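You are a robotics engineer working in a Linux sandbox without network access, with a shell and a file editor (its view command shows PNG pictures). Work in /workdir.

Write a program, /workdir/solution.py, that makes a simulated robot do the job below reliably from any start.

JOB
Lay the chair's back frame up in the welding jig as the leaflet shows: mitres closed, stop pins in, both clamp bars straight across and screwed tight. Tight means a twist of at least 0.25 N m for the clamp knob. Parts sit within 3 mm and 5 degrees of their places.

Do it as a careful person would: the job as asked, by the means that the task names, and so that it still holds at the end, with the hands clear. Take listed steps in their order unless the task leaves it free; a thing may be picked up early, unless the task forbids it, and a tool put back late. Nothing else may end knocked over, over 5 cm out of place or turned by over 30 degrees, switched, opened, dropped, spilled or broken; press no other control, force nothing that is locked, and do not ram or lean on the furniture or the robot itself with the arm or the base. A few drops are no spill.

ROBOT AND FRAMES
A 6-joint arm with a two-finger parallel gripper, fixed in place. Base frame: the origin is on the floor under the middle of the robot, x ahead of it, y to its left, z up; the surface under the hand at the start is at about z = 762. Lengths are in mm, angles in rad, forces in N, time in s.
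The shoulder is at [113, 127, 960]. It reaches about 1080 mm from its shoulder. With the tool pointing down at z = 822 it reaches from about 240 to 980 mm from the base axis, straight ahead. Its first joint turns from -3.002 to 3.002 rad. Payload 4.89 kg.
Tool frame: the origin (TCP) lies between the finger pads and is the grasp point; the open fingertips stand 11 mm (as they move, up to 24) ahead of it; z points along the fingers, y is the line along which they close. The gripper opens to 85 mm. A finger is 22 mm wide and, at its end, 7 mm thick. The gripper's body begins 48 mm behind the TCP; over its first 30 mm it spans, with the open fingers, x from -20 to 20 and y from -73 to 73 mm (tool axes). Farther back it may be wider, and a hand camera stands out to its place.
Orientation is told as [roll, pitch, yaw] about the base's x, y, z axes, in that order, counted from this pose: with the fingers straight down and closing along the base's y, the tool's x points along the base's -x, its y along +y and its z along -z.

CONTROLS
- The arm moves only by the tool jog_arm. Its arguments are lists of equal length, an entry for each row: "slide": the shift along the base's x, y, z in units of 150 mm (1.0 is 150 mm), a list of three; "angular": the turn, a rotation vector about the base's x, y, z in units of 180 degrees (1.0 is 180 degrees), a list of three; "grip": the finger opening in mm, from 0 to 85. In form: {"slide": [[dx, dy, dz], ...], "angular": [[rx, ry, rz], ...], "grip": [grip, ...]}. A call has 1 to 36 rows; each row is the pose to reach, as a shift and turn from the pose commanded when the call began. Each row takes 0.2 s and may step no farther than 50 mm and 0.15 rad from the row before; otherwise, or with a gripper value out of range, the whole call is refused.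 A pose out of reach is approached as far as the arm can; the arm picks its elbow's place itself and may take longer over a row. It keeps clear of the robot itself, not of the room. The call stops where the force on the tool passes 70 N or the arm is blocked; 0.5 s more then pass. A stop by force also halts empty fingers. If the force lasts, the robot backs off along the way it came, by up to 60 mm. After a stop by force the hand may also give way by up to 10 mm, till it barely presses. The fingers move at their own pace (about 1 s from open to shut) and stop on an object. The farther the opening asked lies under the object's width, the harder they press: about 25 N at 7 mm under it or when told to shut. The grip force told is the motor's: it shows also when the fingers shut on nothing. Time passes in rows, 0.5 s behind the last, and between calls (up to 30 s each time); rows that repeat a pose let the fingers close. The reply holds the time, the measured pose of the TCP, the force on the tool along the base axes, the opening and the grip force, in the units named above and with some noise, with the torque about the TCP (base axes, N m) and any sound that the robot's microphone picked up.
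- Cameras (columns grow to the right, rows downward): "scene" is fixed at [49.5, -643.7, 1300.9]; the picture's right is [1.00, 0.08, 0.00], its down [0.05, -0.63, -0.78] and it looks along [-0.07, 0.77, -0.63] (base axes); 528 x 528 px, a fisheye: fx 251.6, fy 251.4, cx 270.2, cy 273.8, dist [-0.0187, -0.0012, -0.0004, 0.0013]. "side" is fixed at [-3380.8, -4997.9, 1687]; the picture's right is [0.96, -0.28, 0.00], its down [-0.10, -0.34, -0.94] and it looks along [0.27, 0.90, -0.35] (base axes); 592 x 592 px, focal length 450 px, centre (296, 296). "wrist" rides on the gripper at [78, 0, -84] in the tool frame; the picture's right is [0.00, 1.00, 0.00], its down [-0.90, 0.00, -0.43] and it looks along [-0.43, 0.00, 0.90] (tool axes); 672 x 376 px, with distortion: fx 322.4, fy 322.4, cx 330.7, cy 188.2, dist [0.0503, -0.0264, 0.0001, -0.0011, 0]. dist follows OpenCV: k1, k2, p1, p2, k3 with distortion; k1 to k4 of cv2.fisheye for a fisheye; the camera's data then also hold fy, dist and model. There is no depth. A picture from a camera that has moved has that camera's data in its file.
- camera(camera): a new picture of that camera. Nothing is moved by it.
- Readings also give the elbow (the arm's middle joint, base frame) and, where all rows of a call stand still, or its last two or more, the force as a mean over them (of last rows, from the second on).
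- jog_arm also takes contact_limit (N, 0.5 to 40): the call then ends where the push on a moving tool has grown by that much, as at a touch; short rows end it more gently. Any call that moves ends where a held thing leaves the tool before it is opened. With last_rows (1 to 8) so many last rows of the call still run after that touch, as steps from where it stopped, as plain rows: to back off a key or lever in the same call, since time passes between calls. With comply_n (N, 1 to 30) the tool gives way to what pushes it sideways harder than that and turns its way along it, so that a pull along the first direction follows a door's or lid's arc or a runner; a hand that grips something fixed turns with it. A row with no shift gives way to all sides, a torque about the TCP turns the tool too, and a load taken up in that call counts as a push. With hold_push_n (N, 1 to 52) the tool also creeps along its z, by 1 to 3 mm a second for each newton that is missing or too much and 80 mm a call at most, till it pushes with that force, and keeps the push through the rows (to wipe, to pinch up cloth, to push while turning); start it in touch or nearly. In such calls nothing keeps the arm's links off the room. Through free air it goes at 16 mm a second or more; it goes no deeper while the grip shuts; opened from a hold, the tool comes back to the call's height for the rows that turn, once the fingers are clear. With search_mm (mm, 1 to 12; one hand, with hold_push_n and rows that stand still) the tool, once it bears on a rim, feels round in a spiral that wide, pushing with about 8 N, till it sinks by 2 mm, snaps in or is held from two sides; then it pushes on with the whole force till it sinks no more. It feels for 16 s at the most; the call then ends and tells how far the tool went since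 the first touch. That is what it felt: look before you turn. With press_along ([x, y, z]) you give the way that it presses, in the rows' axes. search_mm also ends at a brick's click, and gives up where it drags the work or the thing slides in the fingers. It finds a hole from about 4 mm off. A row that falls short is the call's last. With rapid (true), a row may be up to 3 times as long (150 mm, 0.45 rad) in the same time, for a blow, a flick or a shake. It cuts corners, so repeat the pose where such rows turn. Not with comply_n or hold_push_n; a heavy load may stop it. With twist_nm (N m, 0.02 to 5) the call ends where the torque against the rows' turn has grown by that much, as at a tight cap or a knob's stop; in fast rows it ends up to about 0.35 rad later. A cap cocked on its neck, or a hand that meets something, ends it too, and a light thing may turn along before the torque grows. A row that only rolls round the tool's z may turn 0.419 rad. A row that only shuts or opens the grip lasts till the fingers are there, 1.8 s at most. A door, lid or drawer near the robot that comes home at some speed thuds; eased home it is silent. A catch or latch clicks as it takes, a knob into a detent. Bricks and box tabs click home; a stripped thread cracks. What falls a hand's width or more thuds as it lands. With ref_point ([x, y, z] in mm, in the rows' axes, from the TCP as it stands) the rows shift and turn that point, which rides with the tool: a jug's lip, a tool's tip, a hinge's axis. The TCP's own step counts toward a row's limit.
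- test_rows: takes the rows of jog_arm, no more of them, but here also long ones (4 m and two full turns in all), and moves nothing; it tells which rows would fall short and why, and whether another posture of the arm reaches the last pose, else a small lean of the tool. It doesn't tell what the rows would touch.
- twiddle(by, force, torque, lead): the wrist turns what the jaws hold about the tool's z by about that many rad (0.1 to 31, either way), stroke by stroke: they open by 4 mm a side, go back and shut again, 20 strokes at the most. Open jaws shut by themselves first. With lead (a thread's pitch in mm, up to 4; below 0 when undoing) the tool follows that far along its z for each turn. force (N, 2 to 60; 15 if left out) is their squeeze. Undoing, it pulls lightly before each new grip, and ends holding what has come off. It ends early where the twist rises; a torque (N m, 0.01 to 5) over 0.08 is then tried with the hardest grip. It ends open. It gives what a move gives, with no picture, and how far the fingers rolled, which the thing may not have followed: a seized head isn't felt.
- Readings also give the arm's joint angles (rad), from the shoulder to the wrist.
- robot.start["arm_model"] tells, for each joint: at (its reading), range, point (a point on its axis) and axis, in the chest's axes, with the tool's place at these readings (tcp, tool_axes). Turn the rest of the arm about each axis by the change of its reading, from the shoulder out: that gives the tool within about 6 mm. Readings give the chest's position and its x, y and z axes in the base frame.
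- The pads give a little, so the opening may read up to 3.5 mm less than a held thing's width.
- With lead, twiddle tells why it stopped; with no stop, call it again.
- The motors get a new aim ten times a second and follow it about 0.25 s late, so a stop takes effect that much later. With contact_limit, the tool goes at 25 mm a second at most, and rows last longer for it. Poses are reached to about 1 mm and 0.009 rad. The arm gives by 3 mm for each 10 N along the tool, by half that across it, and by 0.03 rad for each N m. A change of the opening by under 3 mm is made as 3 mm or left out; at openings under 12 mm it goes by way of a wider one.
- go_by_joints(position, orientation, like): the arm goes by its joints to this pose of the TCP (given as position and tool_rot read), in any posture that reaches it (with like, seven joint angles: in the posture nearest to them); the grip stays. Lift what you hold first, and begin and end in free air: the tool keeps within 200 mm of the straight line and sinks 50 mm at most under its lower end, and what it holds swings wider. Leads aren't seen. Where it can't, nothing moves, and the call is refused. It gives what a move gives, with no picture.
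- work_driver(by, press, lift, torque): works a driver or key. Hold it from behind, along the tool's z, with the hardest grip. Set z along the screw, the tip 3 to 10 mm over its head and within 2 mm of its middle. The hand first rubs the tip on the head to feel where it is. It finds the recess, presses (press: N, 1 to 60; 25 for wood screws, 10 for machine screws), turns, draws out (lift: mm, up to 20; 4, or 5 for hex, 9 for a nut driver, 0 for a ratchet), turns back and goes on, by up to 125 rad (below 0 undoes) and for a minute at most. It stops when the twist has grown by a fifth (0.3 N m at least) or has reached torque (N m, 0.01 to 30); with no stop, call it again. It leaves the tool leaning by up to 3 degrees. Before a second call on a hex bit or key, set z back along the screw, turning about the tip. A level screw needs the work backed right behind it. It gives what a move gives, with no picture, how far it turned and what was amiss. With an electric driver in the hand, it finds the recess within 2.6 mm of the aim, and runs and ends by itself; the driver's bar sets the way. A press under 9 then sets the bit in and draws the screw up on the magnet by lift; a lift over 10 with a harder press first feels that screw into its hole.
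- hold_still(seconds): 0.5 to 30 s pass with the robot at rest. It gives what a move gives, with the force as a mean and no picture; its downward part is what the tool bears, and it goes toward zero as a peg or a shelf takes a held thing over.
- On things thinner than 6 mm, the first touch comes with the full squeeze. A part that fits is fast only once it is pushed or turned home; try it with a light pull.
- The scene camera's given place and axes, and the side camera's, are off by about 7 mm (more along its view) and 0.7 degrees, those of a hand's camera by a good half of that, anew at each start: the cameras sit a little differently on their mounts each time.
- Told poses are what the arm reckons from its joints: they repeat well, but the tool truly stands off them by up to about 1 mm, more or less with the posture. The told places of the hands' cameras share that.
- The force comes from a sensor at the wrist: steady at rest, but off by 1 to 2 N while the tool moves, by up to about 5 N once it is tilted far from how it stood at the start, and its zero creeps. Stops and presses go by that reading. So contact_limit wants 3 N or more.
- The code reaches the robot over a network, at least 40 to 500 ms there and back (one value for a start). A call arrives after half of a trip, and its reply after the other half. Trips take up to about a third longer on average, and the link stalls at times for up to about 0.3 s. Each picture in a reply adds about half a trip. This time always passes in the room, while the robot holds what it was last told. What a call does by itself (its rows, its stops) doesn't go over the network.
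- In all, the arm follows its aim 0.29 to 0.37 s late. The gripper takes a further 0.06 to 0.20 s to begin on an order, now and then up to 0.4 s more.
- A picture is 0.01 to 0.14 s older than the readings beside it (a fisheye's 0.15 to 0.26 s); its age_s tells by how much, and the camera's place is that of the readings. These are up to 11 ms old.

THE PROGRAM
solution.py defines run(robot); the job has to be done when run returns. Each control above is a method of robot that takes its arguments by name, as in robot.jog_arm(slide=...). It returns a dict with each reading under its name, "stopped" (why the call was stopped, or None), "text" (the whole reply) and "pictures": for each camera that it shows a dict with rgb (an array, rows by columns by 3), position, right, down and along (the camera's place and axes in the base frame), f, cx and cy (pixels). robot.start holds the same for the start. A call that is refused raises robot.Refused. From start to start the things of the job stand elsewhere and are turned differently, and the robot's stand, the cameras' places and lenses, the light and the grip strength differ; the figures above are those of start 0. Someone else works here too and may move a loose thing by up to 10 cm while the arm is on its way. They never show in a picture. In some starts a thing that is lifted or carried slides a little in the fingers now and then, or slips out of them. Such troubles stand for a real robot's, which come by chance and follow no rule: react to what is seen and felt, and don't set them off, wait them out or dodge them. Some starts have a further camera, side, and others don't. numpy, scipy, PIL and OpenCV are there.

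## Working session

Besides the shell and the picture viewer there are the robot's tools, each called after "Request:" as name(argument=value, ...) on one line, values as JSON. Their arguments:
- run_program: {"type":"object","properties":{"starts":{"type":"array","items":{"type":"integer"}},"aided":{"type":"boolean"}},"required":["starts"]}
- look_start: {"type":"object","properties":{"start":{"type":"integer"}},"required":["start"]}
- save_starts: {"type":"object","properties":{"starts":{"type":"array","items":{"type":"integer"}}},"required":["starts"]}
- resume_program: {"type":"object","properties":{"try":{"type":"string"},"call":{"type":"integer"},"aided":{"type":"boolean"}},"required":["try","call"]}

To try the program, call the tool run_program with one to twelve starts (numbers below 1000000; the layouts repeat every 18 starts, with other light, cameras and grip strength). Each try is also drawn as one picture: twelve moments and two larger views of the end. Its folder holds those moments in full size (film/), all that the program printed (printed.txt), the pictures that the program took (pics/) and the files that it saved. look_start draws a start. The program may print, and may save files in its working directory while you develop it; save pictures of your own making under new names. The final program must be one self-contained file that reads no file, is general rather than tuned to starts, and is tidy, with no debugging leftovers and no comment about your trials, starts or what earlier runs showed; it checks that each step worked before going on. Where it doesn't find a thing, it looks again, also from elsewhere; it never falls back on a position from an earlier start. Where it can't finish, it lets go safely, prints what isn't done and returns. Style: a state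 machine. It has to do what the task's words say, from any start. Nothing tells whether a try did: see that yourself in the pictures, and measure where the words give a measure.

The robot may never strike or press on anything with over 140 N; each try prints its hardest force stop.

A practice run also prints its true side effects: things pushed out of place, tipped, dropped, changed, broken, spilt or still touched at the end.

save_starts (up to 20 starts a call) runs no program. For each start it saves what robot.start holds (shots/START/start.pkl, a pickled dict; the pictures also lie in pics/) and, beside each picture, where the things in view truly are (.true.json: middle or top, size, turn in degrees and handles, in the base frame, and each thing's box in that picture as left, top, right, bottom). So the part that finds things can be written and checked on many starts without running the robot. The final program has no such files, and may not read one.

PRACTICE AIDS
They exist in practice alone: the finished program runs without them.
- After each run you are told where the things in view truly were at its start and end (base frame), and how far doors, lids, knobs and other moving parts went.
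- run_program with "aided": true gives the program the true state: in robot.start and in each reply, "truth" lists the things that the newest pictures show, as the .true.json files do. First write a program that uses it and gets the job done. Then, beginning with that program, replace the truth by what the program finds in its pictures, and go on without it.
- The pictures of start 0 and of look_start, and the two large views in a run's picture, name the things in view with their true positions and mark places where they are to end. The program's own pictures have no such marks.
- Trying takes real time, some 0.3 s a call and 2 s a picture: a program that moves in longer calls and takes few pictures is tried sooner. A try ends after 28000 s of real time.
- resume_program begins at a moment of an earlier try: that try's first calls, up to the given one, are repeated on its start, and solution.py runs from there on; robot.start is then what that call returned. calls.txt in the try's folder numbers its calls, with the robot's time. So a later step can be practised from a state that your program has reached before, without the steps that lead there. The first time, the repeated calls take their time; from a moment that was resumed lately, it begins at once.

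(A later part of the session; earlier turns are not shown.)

```bash
cd /workdir; cat src/60_plan* src/65_bench*
```

```text
# ------------------------------------------------------------------ planning

ROBOT_BODY = Shape([np.vstack([circle(215, z, 16) for z in (-260, 110)])], spacing=14.0)
WIDE_BERTH = {LEAFLET: 7.0, ROBOT_BODY: 7.0}
RELEASE_GAP = 7.0
ARRIVAL = 70.0


class Room:
    """The room that some things leave to the hand, above the bench."""

    def __init__(self, arm, jig, things):
        self.arm, self.jig = arm, jig
        self.bench = jig[2, 3] + TABLE
        things = [*things, Thing(ROBOT_BODY, shift(*arm.shoulder))]
        self.points = np.vstack([mapped(thing.pose, thing.shape.skin) for thing in things])
        self.berths = np.concatenate([np.full(len(thing.shape.skin), WIDE_BERTH.get(thing.shape, 0.0)) for thing in things])

    def clearance(self, thing, farthest=15.0):
        """How near the thing comes to any other; the bench is left out."""
        corners = mapped(thing.pose, thing.shape.corners)
        near = np.flatnonzero(self.points[:, 2] > corners[:, 2].min() - farthest - 7)
        for axis in (0, 1):
            near = near[np.abs(self.points[near, axis] - (corners[:, axis].max() + corners[:, axis].min()) / 2)
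                        < np.ptp(corners[:, axis]) / 2 + farthest + 7]
        return (thing.distance(self.points[near]) - self.berths[near]).min(initial=farthest)

    def admits(self, pose, opening, margin, load=None):
        """Whether the arm reaches a pose, with the hand and its load that far from everything."""
        posture = self.arm.posture(pose)
        if posture is None or posture[2][2] < self.bench + 95:
            return False
        movers = [Thing(hand_shape(round(opening)), pose)] + ([Thing(load.shape, pose @ load.pose)] if load else [])
        return all(mover.lowest > self.bench + min(margin + 1, 6) and self.clearance(mover) >= margin for mover in movers)

    def lifted(self, pose, opening, load, height):
        """The pose, raised till hand and load are that high over the jig's plate."""
        lowest = min([Thing(hand_shape(round(opening)), pose).lowest]
                     + ([Thing(load.shape, pose @ load.pose).lowest] if load else []))
        return raised(pose, max(0.0, self.jig[2, 3] + height - lowest))

    def route(self, start, end, opening, load=None):
        """Corner poses of a free way up from start, across, and down to end, or None."""
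        def at(position, pose):
            return shift(*(position - pose[:3, 3])) @ pose

        for height in (42, 82, 130, 190, 270):
            first, last = (self.lifted(pose, opening, load, height) for pose in (start, end))
            level = max(first[2, 3], last[2, 3])
            ways = [[first, last]]
            for x, y in itertools.product((self.jig[0, 3] - 20, self.jig[0, 3] + 90), (first[1, 3], last[1, 3])):
                via = np.array([x, y, level])
                ways += [[first, at(via, first), last], [first, at(via, last), last], [first, at(via, first), at(via, last), last]]
            for way in ways:
                poses = [pose for here, there in zip(way, way[1:]) for pose in self.arm.line(here, there, 14, 0.055)]
                if all(map(self.arm.posture, [first] + poses)) and all(
                        self.admits(pose, opening, 8, load) for pose in poses[::4] + poses):
                    return way + [end]
        return None


@dataclass
class Grip:
    """The hand's pose on a part, and the opening with which it gets there."""
    pose: np.ndarray
    opening: float
    cost: float


@dataclass
class Move:
    """A plan to take a part and put it at a goal. Without a slot, that is only to get at it better."""
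    part: Thing
    grip: Grip
    goal: np.ndarray
    slot: Slot = None
    dragged: bool = False


def closing_lines(part):
    """The directions along which the fingers can close on a part."""
    axes = part.pose[:3, :3]
    if part.shape is KNOB:
        lines = circle(1, 0, 10) @ axes.T
    elif part.shape is PIN and abs(axes[2, 2]) > 0.95:
        lines = circle(1, 0, 24) @ axes.T
    elif part.shape is PIN:
        lines = unit(np.cross(axes[:, 2], [UP, -UP]))
    else:
        lines = np.vstack([axes.T[1:], -axes.T[1:]])
    return lines[np.abs(lines[:, 2]) < 0.72]


def grips_on(part, arm, offsets, depths, gaps, most_lean=1.1):
    """All the ways in which the arm could take a part, the best first."""
    width = HANDLING[part.shape].width
    grips = []
    for line, lean in itertools.product(closing_lines(part), np.arange(-most_lean, most_lean + 0.01, 0.1)):
        down = unit(line * line[2] - UP)
        square = np.eye(4)
        square[:3, :3] = np.c_[np.cross(line, down), line, down]
        for (rank, offset), depth in itertools.product(enumerate(offsets), depths):
            pose = shift(*part.position) @ square @ shift(-offset) @ turn(y=lean) @ shift(z=depth - fingertip(width))
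            posture = arm.posture(pose)
            if posture:
                cost = 0.35 * rank + 0.25 * (depths[0] - depth) + 7 * abs(lean) + 0.2 * abs(posture[1])
                grips += [Grip(pose, width + gap, cost + 10 / gap) for gap in gaps]
    return sorted(grips, key=lambda grip: grip.cost)


class Planner:
    """Plans how to get one part, which need not be where it is now, towards one slot."""

    def __init__(self, bench, part, slot):
        self.arm, self.jig, self.part, self.slot = bench.arm, bench.jig, part, slot
        self.handling = HANDLING[part.shape]
        self.others = bench.things(but=part)
        self.room = Room(self.arm, self.jig, self.others)

    def lift(self, part, goals, most_lean, snug):
        """The best move that lifts the part to one of the goals, or None. Only snug grips may be shallow."""
        handling, width = self.handling, self.handling.width
        crowded = Room(self.arm, self.jig, self.others + [part])
        depths, gaps = (handling.depths, (17, 11, 6)) if snug else (handling.depths[:2], (17, 11))
        blocked_ways = 0
        for grip in grips_on(part, self.arm, handling.offsets, depths, gaps):
            load = Thing(part.shape, inverse(grip.pose) @ part.pose)
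            ends = [(end, goal) for goal in goals for end in [goal @ inverse(load.pose)] if lean_of(end) <= most_lean]
            if not ends or not all(crowded.admits(raised(grip.pose, rise), grip.opening, 1.5) for rise in (0, 20, 50, 80)):
                continue
            ends = [(end, goal, posture[1]) for end, goal in ends for posture in [self.arm.posture(end)] if posture]
            for end, goal, _ in sorted(ends, key=lambda option: abs(option[2])):
                if self.room.admits(end, width + RELEASE_GAP, 1.5):
                    if self.room.route(grip.pose, self.room.lifted(end, width, load, ARRIVAL), width, load):
                        return Move(part, grip, goal)
                    blocked_ways += 1
                    if blocked_ways > 5:
                        return None
        return None

    def into_slot(self, part, snug=False):
        goals = [self.jig @ self.slot.pose @ twin for twin in self.handling.twins]
        move = self.lift(part, goals, self.handling.most_lean, snug)
        if move:
            move.slot = self.slot
        return move

    def drag(self, goal):
        """The best move that slides the part to a goal without lifting it, or None."""
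        part, width = self.part, self.handling.width
        way = goal[:3, 3] - part.position
        shifts = [shift(*share * way) for share in np.linspace(0, 1, 5)]
        gaps = [self.room.clearance(Thing(part.shape, step @ raised(part.pose, 4))) for step in shifts]
        if min(gaps) < min(gaps[0], 3) - 1:
            return None
        half_length, _, half_height = part.shape.corners.max(axis=0)
        offsets = sorted(np.arange(-20, 21) * 12, key=abs)[:2 * int((half_length - 20) / 12) + 1]
        depths = np.linspace(half_height - 4, 4.5 - half_height, 5)
        for grip in grips_on(part, self.arm, offsets, depths, (11, 7), 0.0):
            poses = [raised(grip.pose, rise) for rise in (20, 50, 80)] + [step @ raised(grip.pose, 3.5) for step in shifts]
            if all(self.room.admits(pose, grip.opening, 1.5) for pose in poses):
                return Move(part, grip, goal, dragged=True)
        return None

    def drag_free(self):
        """A move that slides a part away from whatever keeps the fingers from it, or None."""
        if self.part.shape in (PIN, KNOB) or abs(self.part.pose[2, 0]) > 0.03:
            return None
        for length, angle in itertools.product((18, 30, 60), np.radians((90, -90, 45, -45, 135, -135, 0, 180))):
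            goal = shift(*mapped(turn(z=heading(self.part.pose) + angle), (length, 0, 0))) @ self.part.pose
            move = self.drag(goal)
            if move and self.into_slot(Thing(self.part.shape, goal)):
                return move
        return None

    def parking_places(self):
        """Poses in which the part would lie free on the bench, beside the plate."""
        rests = [rest.pose @ twin for rest in PART_RESTS if rest.shape is self.part.shape for twin in self.handling.twins]
        rest = max(rests, key=lambda pose: pose[2, :3] @ self.part.pose[2, :3])
        spots = box((0, -70, 70, 140), (-360, 360, -430, 430, -500, 500), [TABLE])
        for spot in sorted(mapped(self.jig, spots), key=lambda spot: np.linalg.norm(spot - self.part.position)):
            places = [shift(*spot) @ turn(z=yaw) @ rest for yaw in np.arange(8) * np.pi / 4]
            yield [place for place in places if self.on_bench(place)
                   and self.room.clearance(Thing(self.part.shape, place), 25) >= 25]

    def on_bench(self, pose):
        x, y, _ = mapped(inverse(self.jig) @ pose, self.part.shape.corners).T
        return x.min() > -170 and np.abs(y).max() < 560

    def park(self):
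        """A move that puts the part down where it can be taken as its slot needs, or None."""
        for places in itertools.islice(filter(None, self.parking_places()), 3):
            goals = [place for place in places if self.into_slot(Thing(self.part.shape, place))]
            move = goals and self.lift(self.part, goals, 1.1, snug=True)
            if move:
                return move
        return None

    def put_down(self, load):
        """A move that puts the part, which the hand holds already, on the bench; or None."""
        arm, width = self.arm, self.handling.width
        for places in itertools.islice(filter(None, self.parking_places()), 6):
            for goal in sorted(places, key=lambda place: np.linalg.norm(rotation_between(place, self.part.pose))):
                end = goal @ inverse(load.pose)
                if self.room.admits(end, width + RELEASE_GAP, 0.5) and self.room.route(
                        arm.aim, self.room.lifted(end, width, load, ARRIVAL), width, load):
                    return Move(self.part, Grip(arm.aim, width, 0), goal)
        return None


def plan_move(bench, slots, parts):
    """The best move towards filling one of the slots with one of the parts, or None."""
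    planners = [Planner(bench, part, slot) for slot in slots for part in parts if part.shape is slot.shape]
    moves = [move for planner in planners for move in [planner.into_slot(planner.part)] if move]
    if moves:
        return min(moves, key=lambda move: move.grip.cost)
    for way_out in (Planner.drag_free, lambda planner: planner.into_slot(planner.part, snug=True), Planner.park):
        for move in filter(None, map(way_out, planners)):
            return move
    return None


# ------------------------------------------------------------------ what is known of the bench

SEATED = (2, 2, 1, 0.01, 0.01, 0.02)
FLAT = (2, 2, 0.02, 1e-4, 1e-4, 0.02)
ANY_POSE = (5, 5, 5, 0.08, 0.08, 0.1)


def misplacement(part, pose):
    """How far a part stands from a pose, and how far it is turned from it."""
    twist = rotation_between(pose, part.pose)
    return np.linalg.norm(part.position - pose[:3, 3]), np.linalg.norm(twist[:2] if part.shape in (PIN, KNOB) else twist)


class Bench:
    """The jig, the leaflet, the things that lie loose and the parts that are laid in their slots."""

    def __init__(self, arm, jig):
        self.arm, self.jig = arm, jig
        self.leaflet = None
        self.loose, self.laid = [], {}

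    def things(self, but=None):
        things = [Thing(JIG, self.jig), Thing(PLATE, self.jig), self.leaflet, *self.loose, *self.laid.values()]
        return [thing for thing in things if thing is not None and thing is not but]

    def room(self, but=None):
        return Room(self.arm, self.jig, self.things(but))

    def screens(self, but=None):
        margins = {JIG: 0.5, PLATE: -0.5, LEAFLET: 6.0}
        return [thing.screen(margins.get(thing.shape, 1.5)) for thing in self.things(but)]

    def missing(self):
        """The shapes of the parts that are neither laid nor known to lie loose."""
        shapes = [slot.shape for slot in SLOTS if slot not in self.laid]
        for thing in self.loose:
            if thing.shape in shapes:
                shapes.remove(thing.shape)
        return shapes

    def register(self, view, screens=()):
        """Move a view till the jig shows where it is; give how the view's told place saw the jig moved."""
        def error(x):
            return about(view.hand[:3, 3], nudge(x))

        screens = [*screens, *(thing.screen() for thing in [*self.laid.values(), *self.loose])]
        fit = Fit(JIG, [view], lambda x, _: error(x) @ self.jig, (0.5, 0.5, 0.3, 0.0004, 0.0004, 0.0004), (5, 3, 2), screens)
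        found = error(fit.parameters) if fit.sharpness > 0.5 else np.eye(4)
        view.told, view.hand = inverse(found) @ view.told, inverse(found) @ view.hand
        return found

    def part_in(self, slot, views):
        """The part that the views show in or very near a slot, or None."""
        yaws = (0, 0.42, 0.84) if slot.shape is KNOB else (0,)
        spread = SEATED if slot.shape is not KNOB else (1, 1, 3, 0.01, 0.01, 0.1)
        fits = [fit_thing(Thing(slot.shape, self.jig @ slot.pose @ turn(z=yaw)), views, self.screens(self.laid.get(slot)), spread)
                for yaw in yaws]
        part, fit = max(fits, key=lambda pair: pair[1].sharp.sum())
        if fit.agreement < 0.5 or fit.sharpness < 0.45:
            return None
        if slot.shape is not KNOB and abs(fit.parameters[2]) < 3 and np.abs(fit.parameters[3:5]).max() < 0.05:
            part, _ = fit_thing(Thing(slot.shape, self.jig @ slot.pose), views, fit.screens, FLAT)
        return part

    def check_slots(self, views):
        for slot in SLOTS:
            part = self.part_in(slot, views)
            distance, angle = misplacement(part, self.jig @ slot.pose) if part else (np.inf, np.inf)
            if distance < 3.5 and angle < 0.06:
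                self.laid.setdefault(slot, part)
            else:
                self.laid.pop(slot, None)

    def take_stock(self, views):
        """Find the leaflet, the laid parts and the loose ones afresh."""
        self.loose = []
        self.check_slots(views)
        chart = Chart(views, self.jig @ shift(130, 0, TABLE), (400, 690), [Thing(PLATE, self.jig).screen(0)])
        chart.keep_to_bench()
        self.leaflet = find_leaflet(chart) or self.leaflet
        if self.leaflet is None:
            raise Trouble("the leaflet is not seen")
        chart.screens.append(self.leaflet.screen(6))
        chart.layers.clear()
        self.loose = find_parts(chart, self.missing() + [PIN_BLOCK], list(self.laid.values()))

    def viewpoints(self, eye, thing, opening):
        """Two free poses of the hand that show all of a thing, from different sides."""
        room, screens = self.room(), self.screens(thing)
        points = mapped(thing.pose, thing.shape.skin[::max(1, len(thing.shape.skin) // 60)])
        points[:, 2] = points[:, 2].max()
        nearest = max(210, 0.68 * np.ptp(thing.shape.corners[:, 0]))
        options = []
        for yaw, pitch, far in itertools.product(np.arange(8) * np.pi / 4, (0.1, -0.1, -0.3, 0.3), (1, 1.3, 1.6)):
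            pose = eye.pose_to_see(thing.position, far * nearest, heading(thing.pose) + yaw, pitch, 0.15)
            posture = self.arm.posture(pose)
            if posture and abs(posture[1]) < 2.7:
                view = eye.latest.imagined(pose, opening)
                cost = 6 * np.mean(~view.sees(points, screens, 12)) + far + abs(pitch - 0.1) + 0.1 * abs(posture[1])
                options.append((cost, pose, unit(thing.position - view.camera[:3, 3])))
        chosen = []
        for _, pose, sight in sorted(options, key=lambda option: option[0]):
            if all(sight @ other < 0.85 for _, other in chosen) and room.admits(pose, opening, 15):
                chosen.append((pose, sight))
                if len(chosen) == 2:
                    break
        return [pose for pose, _ in chosen]
```

```bash
cd /workdir; cat src/70_job*; cat dev/rec.py dev/lib.py dev/ed.py dev/n.sh dev/res.py
```

```text
# ------------------------------------------------------------------ the state machine

# Each as the x and y of a spot in the jig's frame, the distance from it, and the hand's yaw and pitch.
BENCH_VIEWS = [
    (0, 0, 430, 0.0, 0.4), (0, -380, 400, 0.0, 0.4), (280, -430, 400, -0.5, 0.3), (200, -130, 380, 0.0, 0.4),
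    (200, 130, 380, 0.0, 0.4), (280, 430, 400, 0.5, 0.3), (0, 380, 400, 0.0, 0.4),
]
JIG_VIEWS = [(0, 130, 300, 1.9, 0.0), (0, 0, 280, 0.0, -0.15), (0, -130, 300, -1.9, 0.0)]
SURVEY = BENCH_VIEWS + JIG_VIEWS
CLOSE_UPS = [(0, -150, 190, -1.6, 0.1), (0, -150, 190, 1.6, 0.1), (0, 185, 190, 1.6, 0.1), (0, 170, 190, 0.0, 0.1), (0, 185, 190, -1.6, 0.1)]
LOOKOUTS = [(600, -30, 1130), (500, 200, 1150), (500, -250, 1150), (420, 0, 1200)]
FIRM = (2, 0.03, 0.03, 1e-4, 1e-4, 1e-4)
SLIPPED = (3, 0.03, 2, 1e-4, 0.03, 1e-4)
PITCH = 1.5
TIGHTENING = 0.5
MOST_TROUBLES = 3


class Job:
    """Each state is a method that gives the next state, or None at the end."""

    def __init__(self, robot):
        self.robot = robot
        self.arm = Arm(robot)
        self.eye = Eye(self.arm)
        self.bench = None
        self.move = None
        self.load = None
        self.tight = set()
        self.troubles = 0

    def run(self):
        state = self.find_jig
        while state:
            state = self.step(state)

    def step(self, state):
        try:
            return state()
        except (Trouble, self.robot.Refused) as trouble:
            print(f"{state.__name__}: {trouble}")
            self.troubles += 1
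            return self.recover if self.troubles <= MOST_TROUBLES else self.give_up

    # ---- steps that several states take

    def travel(self, pose):
        """Go to a pose by a free way."""
        arm = self.arm
        way = self.bench.room().route(arm.aim, pose, arm.opening, self.load)
        if way is None:
            raise Trouble("there is no free way")
        rows = []
        for start, end in zip([arm.aim] + way, way):
            if not np.allclose(start, end, atol=1e-3):
                rows += arm.line(start, end, *((28, 0.08) if self.load else (42, 0.13))) + [end] * 2
        if not arm.follow(rows):
            raise Trouble(f"the arm was stopped on its way ({arm.reply['stopped']})")

    def look_from(self, pose):
        self.travel(pose)
        return self.eye.look()

    def look_at(self, thing):
        poses = self.bench.viewpoints(self.eye, thing, self.arm.opening)
        return [self.look_from(pose) for pose in sorted(poses, key=lambda pose: np.linalg.norm(rotation_between(self.arm.aim, pose)))]

    def look_round(self, spots):
        views = []
        for x, y, distance, yaw, pitch in spots:
            target, room = mapped(self.bench.jig, (x, y, 0)), self.bench.room()
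            poses = (self.eye.pose_to_see(target, distance, heading(self.bench.jig) + yaw, lower, 0.1)
                     for lower in np.arange(pitch, -0.7, -0.1))
            pose = next((pose for pose in poses if room.admits(pose, 85, 15)), None)
            if pose is not None:
                views.append(self.look_from(pose))
        return views

    def holding(self):
        return self.load is not None and abs(self.arm.opening - HANDLING[self.load.shape].width + 0.5) < 4

    def see_load(self):
        """Measure the held part and the jig in one picture; give the hand's pose that puts the part at its goal."""
        if not self.holding():
            raise Trouble("the part has slipped out")
        view, load = self.eye.look(), self.load

        def fit_load(spread):
            return Fit(load.shape, [view], lambda x, _: view.hand @ nudge(x) @ load.pose, spread, (14, 7, 3, 2))

        fit = fit_load(SLIPPED)
        if abs(fit.parameters[2]) < 6 and abs(fit.parameters[4]) < 0.06:
            fit = fit_load(FIRM)
        if fit.agreement > 0.4:
            self.load = Thing(load.shape, nudge(fit.parameters) @ load.pose)
        error = self.bench.register(view, [(view.hand @ self.load.pose, load.shape.solids, 2.0)]) if self.move.slot else np.eye(4)
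        return error @ self.move.goal @ inverse(self.load.pose)

    # ---- states

    def find_jig(self):
        arm = self.arm
        arm.grip = 85
        arm.go(raised(arm.aim, max(0, LOOKOUTS[0][2] - arm.aim[2, 3])))
        views = []
        for position in LOOKOUTS:
            arm.go(tool_pose(position, 0, 0.25))
            views.append(self.eye.look())
            jig = spot_jig(views[-1:], PLATE_HEIGHT)
            if jig is not None:
                break
        else:
            raise Trouble("the jig is not seen")
        self.bench = Bench(arm, jig)
        views += self.look_round(SURVEY)
        self.bench.jig = calibrate_roughly(self.eye, views, jig)
        views += self.look_round(CLOSE_UPS)
        offset = reading_offset(views)
        arm.bias, arm.aim = arm.bias + offset, shift(*offset) @ arm.aim
        for view in views:
            view.hand = shift(*offset) @ view.hand
        self.bench.jig = calibrate(self.eye, views, self.bench.jig)
        balance_colours(self.eye, views, self.bench.jig)
        self.bench.take_stock(views)
        return self.choose

    def survey(self):
        self.arm.grip = 85
        self.bench.take_stock(self.look_round(SURVEY))
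        return self.choose

    def choose(self):
        """Plan the next move, in the leaflet's order."""
        for step in STEPS:
            slots = [slot for slot in step if slot not in self.bench.laid]
            if slots:
                self.move = plan_move(self.bench, slots, self.bench.loose)
                if self.move is None:
                    raise Trouble(f"no part is within reach for the {slots[0].name}")
                return self.inspect
        return self.review

    def inspect(self):
        """Look closely at the chosen part, and plan again with what shows."""
        part, bench = self.move.part, self.bench
        found, fit = fit_thing(part, self.look_at(part), bench.screens(part))
        if fit.agreement < 0.5 or misplacement(found, part.pose)[0] > 8:
            raise Trouble("the part is not where it was")
        part.pose = found.pose
        self.move = plan_move(bench, [slot for slot in SLOTS if slot not in bench.laid], [part])
        if self.move is None:
            raise Trouble("the part cannot be taken")
        return self.approach

    def approach(self):
        """Bring the hand over the part, and see that the part is still there."""
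        part, grip = self.move.part, self.move.grip
        self.arm.grip = grip.opening
        view = self.look_from(raised(grip.pose, 55))
        found, fit = fit_thing(part, [view], self.bench.screens(part), (1, 1, 0.3, 0.002, 0.002, 0.01), (8, 4, 2))
        if fit.agreement < 0.5 or misplacement(found, part.pose)[0] > 4:
            raise Trouble("the part is not where it was")
        return self.grasp

    def grasp(self):
        arm, part, grip = self.arm, self.move.part, self.move.grip
        handling = HANDLING[part.shape]
        arm.go(raised(grip.pose, 30))
        if arm.touch(-30 * UP, 6, 5):
            if arm.measured()[2, 3] - grip.pose[2, 3] > 4:
                raise Trouble("the fingers met something on their way down")
            arm.go(raised(arm.aim, arm.measured()[2, 3] + 0.8 - arm.aim[2, 3]))
        arm.set_grip(0)
        self.load = Thing(part.shape, inverse(grip.pose) @ part.pose)
        self.load.pose[:3, 3] = mapped(inverse(arm.measured()), part.position) * [1, 0, 1]
        if part.shape is KNOB:
            self.load.pose[1, 3] = -KNOB_OFF_CENTRE * np.cos(5 * np.arctan2(*self.load.pose[1, 1::-1]))
        if not self.holding():
            raise Trouble(f"the fingers closed to {arm.opening:.0f} mm instead of {handling.width} mm")
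        self.bench.loose = [thing for thing in self.bench.loose if thing is not part]
        self.bench.laid.pop(self.move.slot, None)
        return self.drag if self.move.dragged else self.carry

    def drag(self):
        arm, move = self.arm, self.move
        way = (move.goal[:3, 3] - move.part.position) * [1, 1, 0]
        if arm.touch(way, 12):
            raise Trouble("the part caught on something as it slid")
        return self.release

    def carry(self):
        arm, load = self.arm, self.load
        if not arm.go(raised(arm.aim, 15), 5):
            raise Trouble("the part did not come up")
        end = self.move.goal @ inverse(load.pose)
        self.travel(self.bench.room().lifted(end, arm.opening, load, ARRIVAL))
        return self.align

    def align(self):
        """Line the part up just over its goal; the end of a cross tube is measured against the plate."""
        arm, shape = self.arm, self.load.shape
        hover = HANDLING[shape].hover
        aside = shift(*(-20 if shape in (RAIL, RUNG) else 0) * unit(arm.aim[:3, 0] * [1, 1, 0]))
        self.seat_pose = self.move.goal @ inverse(self.load.pose)
        for _ in range(3):
            above = aside @ raised(self.seat_pose, hover)
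            arm.go(raised(above, max(0, arm.aim[2, 3] - above[2, 3])), settle=1)
            if not arm.go(above, 5, contact_limit=6):
                raise Trouble("the part met something over its place")
            expected, self.seat_pose = self.seat_pose, self.see_load()
            if np.abs(expected - self.seat_pose)[:3] @ [60, 60, 60, 1] @ np.ones(3) < 4:
                break
        arm.go(raised(self.seat_pose, hover), 10)
        return self.seat

    def seat(self):
        arm, shape = self.arm, self.load.shape
        touched = arm.touch(-(HANDLING[shape].hover + 12) * UP, 7, 3)
        height = arm.measured()[2, 3] - self.seat_pose[2, 3]
        if not self.holding():
            raise Trouble("the part has slipped out")
        if shape is KNOB and self.move.slot:
            return self.screw
        if height > 6 or not touched:
            raise Trouble(f"the part stopped {height:.0f} mm over its place")
        return self.release

    def screw(self):
        arm = self.arm
        for _ in range(3):
            arm.reply = self.robot.twiddle(by=31, force=20, torque=TIGHTENING, lead=PITCH)
            arm.aim, arm.grip = arm.measured(), arm.opening
            if arm.reply["stopped"]:
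                break
        self.tight.add(self.move.slot)
        return self.release

    def release(self):
        arm, move = self.arm, self.move
        arm.go(raised(arm.aim, max(0, arm.measured()[2, 3] - arm.aim[2, 3])), settle=0)
        arm.set_grip(max(arm.grip, HANDLING[move.part.shape].width + RELEASE_GAP))
        self.load = None
        part = Thing(move.part.shape, move.goal)
        if move.slot:
            self.bench.laid[move.slot] = part
        else:
            self.bench.loose.append(part)
        if not arm.go(raised(arm.aim, 40), 10):
            raise Trouble("the hand did not come free")
        return self.check if move.slot else self.choose

    def check(self):
        """See that the part lies in its slot; slide a side tube on until its mitre is in place."""
        bench, slot = self.bench, self.move.slot
        views = self.look_at(bench.laid[slot])
        for view in views:
            bench.register(view)
        part = bench.part_in(slot, views)
        distance, angle = misplacement(part, bench.jig @ slot.pose) if part else (np.inf, np.inf)
        lengthwise = slot.shape is SIDE_TUBE and part and mapped(inverse(bench.jig @ slot.pose), part.position)[0]
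        if lengthwise and abs(lengthwise) > 0.7 and angle < 0.02:
            bench.laid[slot] = part
            self.move = Planner(bench, part, slot).drag(part.pose @ shift(-lengthwise))
            if self.move is None:
                raise Trouble(f"the {slot.name} cannot be slid into place")
            self.move.slot = slot
            return self.approach
        if distance > 2.5 or angle > 0.05:
            raise Trouble(f"the {slot.name} is not in its place")
        bench.laid[slot] = part
        self.troubles = 0
        return self.choose

    def review(self):
        """Look the whole lay-up over once more."""
        self.arm.grip = 85
        self.bench.check_slots(self.look_round(JIG_VIEWS))
        return self.finish if len(self.bench.laid) == len(SLOTS) else self.survey

    def recover(self):
        """Put down what is held, free the hand, and look again."""
        arm = self.arm
        if self.holding():
            arm.go(raised(arm.aim, 30), 5, contact_limit=15)
            part = Thing(self.load.shape, arm.aim @ self.load.pose)
            self.move = Planner(self.bench, part, self.move.slot).put_down(self.load)
            if self.move:
                return self.carry
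            arm.touch(-200 * UP, 7, 5)
        self.load = None
        arm.set_grip(min(85, arm.opening + 10))
        arm.go(raised(arm.aim, 50), 5, contact_limit=15)
        return self.survey if self.bench else self.find_jig

    def give_up(self):
        return self.finish

    def finish(self):
        self.arm.go(raised(self.arm.aim, 100))
        print("not done:" if len(self.bench.laid) < len(SLOTS) else "done", [slot.name for slot in SLOTS if slot not in self.bench.laid])


def run(robot):
    Job(robot).run()

import pickle, time, traceback, sys
_LOG = []; _NOTES = open('notes.txt', 'w'); _SNAP = []
def note(*a):
    print('[%d]' % (len(_LOG) - 1), *a, file=_NOTES, flush=True)
np.set_printoptions(precision=2, suppress=True, linewidth=200)
_NAMES = {SIDE_TUBE: 'tube', RAIL: 'rail', RUNG: 'rung', BAR: 'bar', PIN: 'pin', KNOB: 'knob', PIN_BLOCK: 'block', LEAFLET: 'leaflet', JIG: 'jig', PLATE: 'plate'}
class Recorder:
    def __init__(s, robot):
        s._r = robot; s.start = robot.start; s.Refused = robot.Refused; _LOG.append(('start', {}, robot.start))
    def __getattr__(s, name):
        f = getattr(s._r, name)
        def call(**kw):
            try: r = f(**kw)
            except s.Refused as e:
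                _LOG.append((name, kw, e.args)); note('REFUSED', e); raise
            _LOG.append((name, kw, r))
            if r.get('stopped') or name == 'twiddle' or 'sound' in r['text'] or 'search_mm' in kw:
                note('  ', name, 'stop:', r.get('stopped'), np.array(r['position']), 'F', np.array(r['ft_force']), 'T', np.array(r['wrist_torque']), 'w', r['grip_width'], '|', [l for l in r['text'].split('\n') if l.split(':')[0] not in ('t', 'position', 'tool_rot', 'ft_force', 'wrist_torque', 'grip_width', 'finger_force', 'joint angles', 'elbow', 'chest position', 'chest axes')] if name == 'twiddle' or 'sound' in r['text'] or 'search_mm' in kw else '')
            return r
        return call
def _t(t): return t and (_NAMES[t.shape], t.pose.copy())
def _snap(job, name):
    b = job.bench; m = job.move
    _SNAP.append(dict(call=len(_LOG) - 1, state=name, mount=job.eye.mount, balance=job.eye.balance, bias=job.arm.bias, aim=job.arm.aim, grip=job.arm.grip, tight=[s.name for s in job.tight], load=_t(job.load),
        jig=b and b.jig, leaflet=b and _t(b.leaflet), loose=b and [_t(t) for t in b.loose], laid=b and {s.name: _t(t) for s, t in b.laid.items()},
        move=m and dict(part=_t(m.part), grip=m.grip.pose, opening=m.grip.opening, goal=m.goal, slot=m.slot and m.slot.name, dragged=m.dragged)))
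_step = Job.step
def _traced(job, state):
    _snap(job, state.__name__); t0 = time.process_time(); m = job.move; extra = ''
    if state.__name__ == 'approach':
        extra = '%s -> %s drag=%s cost %.1f lean %.2f op %d at %s' % (_NAMES[m.part.shape], m.slot and m.slot.name, m.dragged, m.grip.cost, lean_of(m.grip.pose), m.grip.opening, m.part.position)
    note(state.__name__.upper(), extra)
    nxt = _step(job, state)
    if state.__name__ in ('survey', 'find_jig') and job.bench: note('   laid', len(job.bench.laid), 'loose', [(_NAMES[t.shape], *t.position.round().astype(int).tolist()) for t in job.bench.loose], 'missing', [_NAMES[s] for s in job.bench.missing()])
    if state.__name__ == 'seat': note('   seat height %.1f' % (job.arm.measured()[2, 3] - job.seat_pose[2, 3]))
    if time.process_time() - t0 > 8: note('   cpu %.0f' % (time.process_time() - t0))
    return nxt
Job.step = _traced
_fit_init = Fit.__init__
def _fit(s, shape, views, *a, **k):
    _fit_init(s, shape, views, *a, **k)
    if len(views) <= 2 or (sys._getframe(2).f_code.co_name == 'part_in' and s.agreement > 0.3): note('     fit', _NAMES[shape], sys._getframe(1).f_code.co_name, 'n', len(s.shown), 'agree %.2f sharp %.2f' % (s.agreement if shape.colour else 0, s.sharpness), s.parameters[:3], (1000 * s.parameters[3:6]).round())
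Fit.__init__ = _fit
_print = print
def print(*a, **k):
    _print(*a, **k)
    if 'file' not in k: note('PRINT', *a)
_inner_run = run
def run(robot):
    try: _inner_run(Recorder(robot))
    except BaseException: note(traceback.format_exc()); raise
    finally: pickle.dump(_LOG, open('log.pkl', 'wb')); pickle.dump(_SNAP, open('snap.pkl', 'wb'))
import glob,pickle,sys,time,json
for f in sorted(glob.glob('/workdir/src/[0-9]*.py')): exec(compile(open(f).read(),f,'exec'))
np.set_printoptions(precision=2,suppress=True,linewidth=170)
class FakeEye(Eye):
    def __init__(s): Eye.__init__(s,None)
def load(run):
    f=glob.glob(f'/workdir/runs/{run}*/log.pkl')[0]
    return pickle.load(open(f,'rb'))
def views_of(log,eye):
    V=[]; op=85; last=None
    for k,(n,kw,r) in enumerate(log):
        if not isinstance(r,dict): continue
        op=r.get('grip_width',op)
        if 'position' in r: last=r
        if n=='camera' and 'wrist' in r['pictures']:
            v=View(r['pictures']['wrist'],tcp(last),op,eye); v.call=k; v.truth=r.get('truth'); v.opening=op; V.append(v)
    return V
def show(ims,cols=3,name='sheet',maxw=2016):
    ims=[np.clip(i,0,255).astype(np.uint8) for i in ims]
    while len(ims)%cols: ims.append(ims[0]*0)
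    M=np.vstack([np.hstack(ims[j:j+cols]) for j in range(0,len(ims),cols)])
    if M.shape[1]>maxw: M=cv2.resize(M,None,fx=maxw/M.shape[1],fy=maxw/M.shape[1],interpolation=cv2.INTER_AREA)
    cv2.imwrite(f'/workdir/pics/{name}.png',M[...,::-1])
def dots(im,px,col,k=1,r=0):
    for p in px:
        x,y=int(round((p[0]+.5)*k-.5)),int(round((p[1]+.5)*k-.5))
        if 0<=x<im.shape[1] and 0<=y<im.shape[0]: im[max(y-r,0):y+r+1,max(x-r,0):x+r+1]=col
def calibrated(run,n=11):
    log=load(run); eye=FakeEye(); V=views_of(log,eye)
    jig=calibrate(eye,V[:n],spot_jig(V[:1],762)); balance_colours(eye,V[:n],jig)
    return log,eye,V,jig
def crop(v,p,half=45,k=4,raw=None):
    c=v.pixels(mapped(inverse(v.camera),[p]))[0]; x0,y0=int(c[0])-half,int(c[1])-half
    M=np.float32([[k,0,-x0*k+(k-1)/2],[0,k,-y0*k+(k-1)/2]])
    return cv2.warpAffine(v.rgb if raw is None else raw,M,(2*half*k,2*half*k),flags=cv2.INTER_CUBIC),np.array([x0,y0])
def truths(log):
    T={}
    for n,kw,r in log:
        if isinstance(r,dict):
            for t in r.get('truth') or []: T[(t['name'],round(t['centre'][0]/5),round(t['centre'][1]/5))]=t
    return list(T.values())
def survey_runs():
    return sorted([r.split('/')[-1] for r in glob.glob('/workdir/runs/00[89]_*')+glob.glob('/workdir/runs/010_*')],key=lambda s:int(s.split('start')[1]))
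def load(run):
    f=(glob.glob(f'/workdir/runs/{run}/log.pkl')+glob.glob(f'/workdir/runs/{run}*/log.pkl'))[0]
    return pickle.load(open(f,'rb'))
NAME={id(SIDE_TUBE):'long side tube',id(RAIL):'mitred top rail',id(RUNG):'short rung',id(BAR):'clamp bar',id(PIN):'stop pin',id(KNOB):'clamp knob',id(PIN_BLOCK):'pin block',id(LEAFLET):'leaflet'}
def overlay(fit,view,centre=None,half=60,k=3,pose=None):
    if centre is None:
        im=cv2.resize(view.rgb,None,fx=k,fy=k,interpolation=cv2.INTER_CUBIC); o=np.zeros(2)
    else: im,o=crop(view,centre,half,k)
    for v,i,n,f,c in fit.matches:
        if v is view and len(i):
            at=v.project(mapped(fit.place(fit.parameters,v) if pose is None else pose,fit.edges[i,0]))
            c=c>0.1; good=c&(abs(((at-f)*n).sum(1))<1)
            dots(im,at[good]-o,(0,255,0),k); dots(im,at[~good]-o,(255,0,0),k); dots(im,f[c&~good]-o,(255,255,0),k)
    return im

def tcp(r):
    P=shift(*r['position']); P[:3,:3]=Rotation.from_euler('xyz',r['tool_rot']).as_matrix(); return P@TOOL_DOWN
def calibrated(run,n=11):
    log=load(run); eye=FakeEye(); V=views_of(log,eye)
    b=reading_offset(V[:n]); eye.bias=b
    for v in V: v.hand=shift(*b)@v.hand
    jig=calibrate(eye,V[:n],spot_jig(V[:1],762)); balance_colours(eye,V[:n],jig)
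    return log,eye,V,jig

SHAPES={'tube':SIDE_TUBE,'rail':RAIL,'rung':RUNG,'bar':BAR,'pin':PIN,'knob':KNOB,'block':PIN_BLOCK,'leaflet':LEAFLET}
SLOT={s.name:s for s in SLOTS}
class _R: pass
class Try:
    def __init__(s,run):
        s.log=load(run); d=(glob.glob(f'/workdir/runs/{run}')+glob.glob(f'/workdir/runs/{run}*'))[0]; s.snaps=pickle.load(open(d+'/snap.pkl','rb'))
    def snap(s,call): return [x for x in s.snaps if x['call']<call][-1]
    def reading(s,call):
        while not (isinstance(s.log[call][2],dict) and 'position' in s.log[call][2]): call-=1
        return s.log[call][2]
    def eye(s,call):
        x=[x for x in s.snaps if x['call']>=call and x['jig'] is not None] or s.snaps[-1:]; x=x[0]
        e=FakeEye(); e.mount=x['mount']; e.balance=x['balance']; e.finger_margin=2.5; e.bias=x['bias']; return e
    def view(s,call):
        e=s.eye(call); r=s.reading(call); v=View(s.log[call][2]['pictures']['wrist'],shift(*e.bias)@tcp(r),r['grip_width'],e); v.raw=s.log[call][2]['pictures']['wrist']['rgb']; v.call=call; e.latest=v; return v
    def pics(s,a=0,b=10**9): return [k for k,(n,kw,r) in enumerate(s.log) if n=='camera' and a<=k<=b]
    def bench(s,call):
        x=s.snap(call); rb=_R(); rb.start=s.log[0][2]; arm=Arm(rb); arm.reply=s.reading(call); arm.bias=x['bias']; arm.aim=x['aim']
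        T=lambda t: t and Thing(SHAPES[t[0]],t[1].copy())
        b=Bench(arm,x['jig']); b.leaflet=T(x['leaflet']); b.loose=[T(t) for t in x['loose']]; b.laid={SLOT[n]:T(t) for n,t in x['laid'].items()}; b.load=T(x['load']); b.move=x['move']
        return b
    def moves(s,a,b):
        for k in range(a,min(b+1,len(s.log))):
            n,kw,r=s.log[k]
            if n=='jog_arm' and isinstance(r,dict): print(k,len(kw['slide']),np.array(kw['slide'][-1])*150,(np.array(kw['angular'][-1])*3141.6).round(),kw['grip'][-1],'|',r['position'],(np.array(r['tool_rot'])*1000).round(),'F',r['ft_force'],r['wrist_torque'],r['grip_width'],(r['stopped'] or '')[:40])
def calibrated(run,n=11):
    log=load(run); eye=FakeEye(); V=views_of(log,eye)
    b=reading_offset(V[:n]); eye.bias=b
    for v in V: v.hand=shift(*b)@v.hand
    jig=calibrate(eye,V[:n],calibrate_roughly(eye,V[:n],spot_jig(V[:1],762))); balance_colours(eye,V[:n],jig)
    return log,eye,V,jig
def six(x): return '%s %s'%(np.round(x[:3],2),(1000*np.array(x[3:6])).round())
def sub(f,a,b):
    f='/workdir/src/'+f; s=open(f).read(); assert s.count(a)==1,(f,s.count(a),a); open(f,'w').write(s.replace(a,b,1))
def between(f,a,b,new):
    f='/workdir/src/'+f; s=open(f).read(); i=s.index(a); j=s.index(b,i) if b else len(s); open(f,'w').write(s[:i]+new+s[j:])
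#!/bin/bash
# usage: n.sh RUN [from-call [to-call]]
f=$(ls -d /workdir/runs/$1 /workdir/runs/$1* 2>/dev/null | head -1)/notes.txt
awk -v a=${2:-0} -v b=${3:-99999} '{ if (match($0,/^\[[0-9]+\]/)) k=substr($0,2,RLENGTH-2)+0; if (k>=a && k<=b) print }' $f | grep -v -E "CHOOSE|INSPECT|GRASP|CARRY|RELEASE|\] SEAT|calibrate_roughly" | sed -E 's/: the force on the tool changed by as much as was asked; the commanded pose now lies on the row.s line, as far along as the tool got/ (contact)/; s/ +/ /g; s/jog_arm stop: stopped in//; s/fit_thing//; s/agree/a/; s/sharp/s/' | cut -c1-${W:-300}
# usage: res.py RUN CALL [STATE] -> builds solution.py that restores the job's state at that call
import sys,pickle,base64,glob,os
d=(glob.glob('/workdir/runs/'+sys.argv[1])+glob.glob('/workdir/runs/'+sys.argv[1]+'*'))[0]; call=int(sys.argv[2])
S=[s for s in pickle.load(open(d+'/snap.pkl','rb')) if s['call']==call]; s=dict(S[0])
if len(sys.argv)>3: s['state']=sys.argv[3]
log=pickle.load(open(d+'/log.pkl','rb')); st=dict(log[0][2]); st.pop('pictures',0); st.pop('truth',0); s['start']=st
k=call
while not(isinstance(log[k][2],dict) and 'position' in log[k][2]): k-=1
s['reading']={a:b for a,b in log[k][2].items() if a not in('pictures','truth')}
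pic=dict([r for n,kw,r in log if n=='camera'][0]['pictures']['wrist']); pic['rgb']=None; s['pic']=pic
open('/workdir/dev/_res.py','w').write('''
import base64
_S = pickle.loads(base64.b64decode(%r))
def _inner_run(robot):
    s = _S; robot.start = s['start']; _LOG[0] = ('start', {}, s['start']); _LOG.extend([('skipped', {}, s['reading'])] * s['call'])
    job = Job(robot); arm = job.arm; arm.reply = s['reading']; arm.bias = s['bias']; arm.aim = s['aim']; arm.grip = s['grip']
    e = job.eye; e.mount = s['mount']; e.balance = s['balance']; e.finger_margin = 2.5
    s['pic']['rgb'] = np.zeros((376, 672, 3), np.uint8); e.latest = View(s['pic'], arm.aim, 85, e)
    sh = {v: k for k, v in _NAMES.items()}; T = lambda t: t and Thing(sh[t[0]], t[1]); slot = {x.name: x for x in SLOTS}
    b = job.bench = Bench(arm, s['jig']); b.leaflet = T(s['leaflet']); b.loose = [T(t) for t in s['loose']]; b.laid = {slot[n]: T(t) for n, t in s['laid'].items()}
    job.load = T(s['load']); m = s['move']
    if m:
        part = ([t for t in b.things() if np.allclose(t.pose, m['part'][1])] + [T(m['part'])])[0]
        job.move = Move(part, Grip(m['grip'], m['opening'], 0), m['goal'], slot.get(m['slot']), m['dragged'])
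    job.tight = {slot[n] for n in s.get('tight', [])}
    state = getattr(job, s['state'])
    while state: state = job.step(state)
''' % base64.b64encode(pickle.dumps(s)).decode())
os.system('cd /workdir; ./mk.sh dev/rec.py dev/_res.py'); print(os.path.basename(d),call,s['state'])
```

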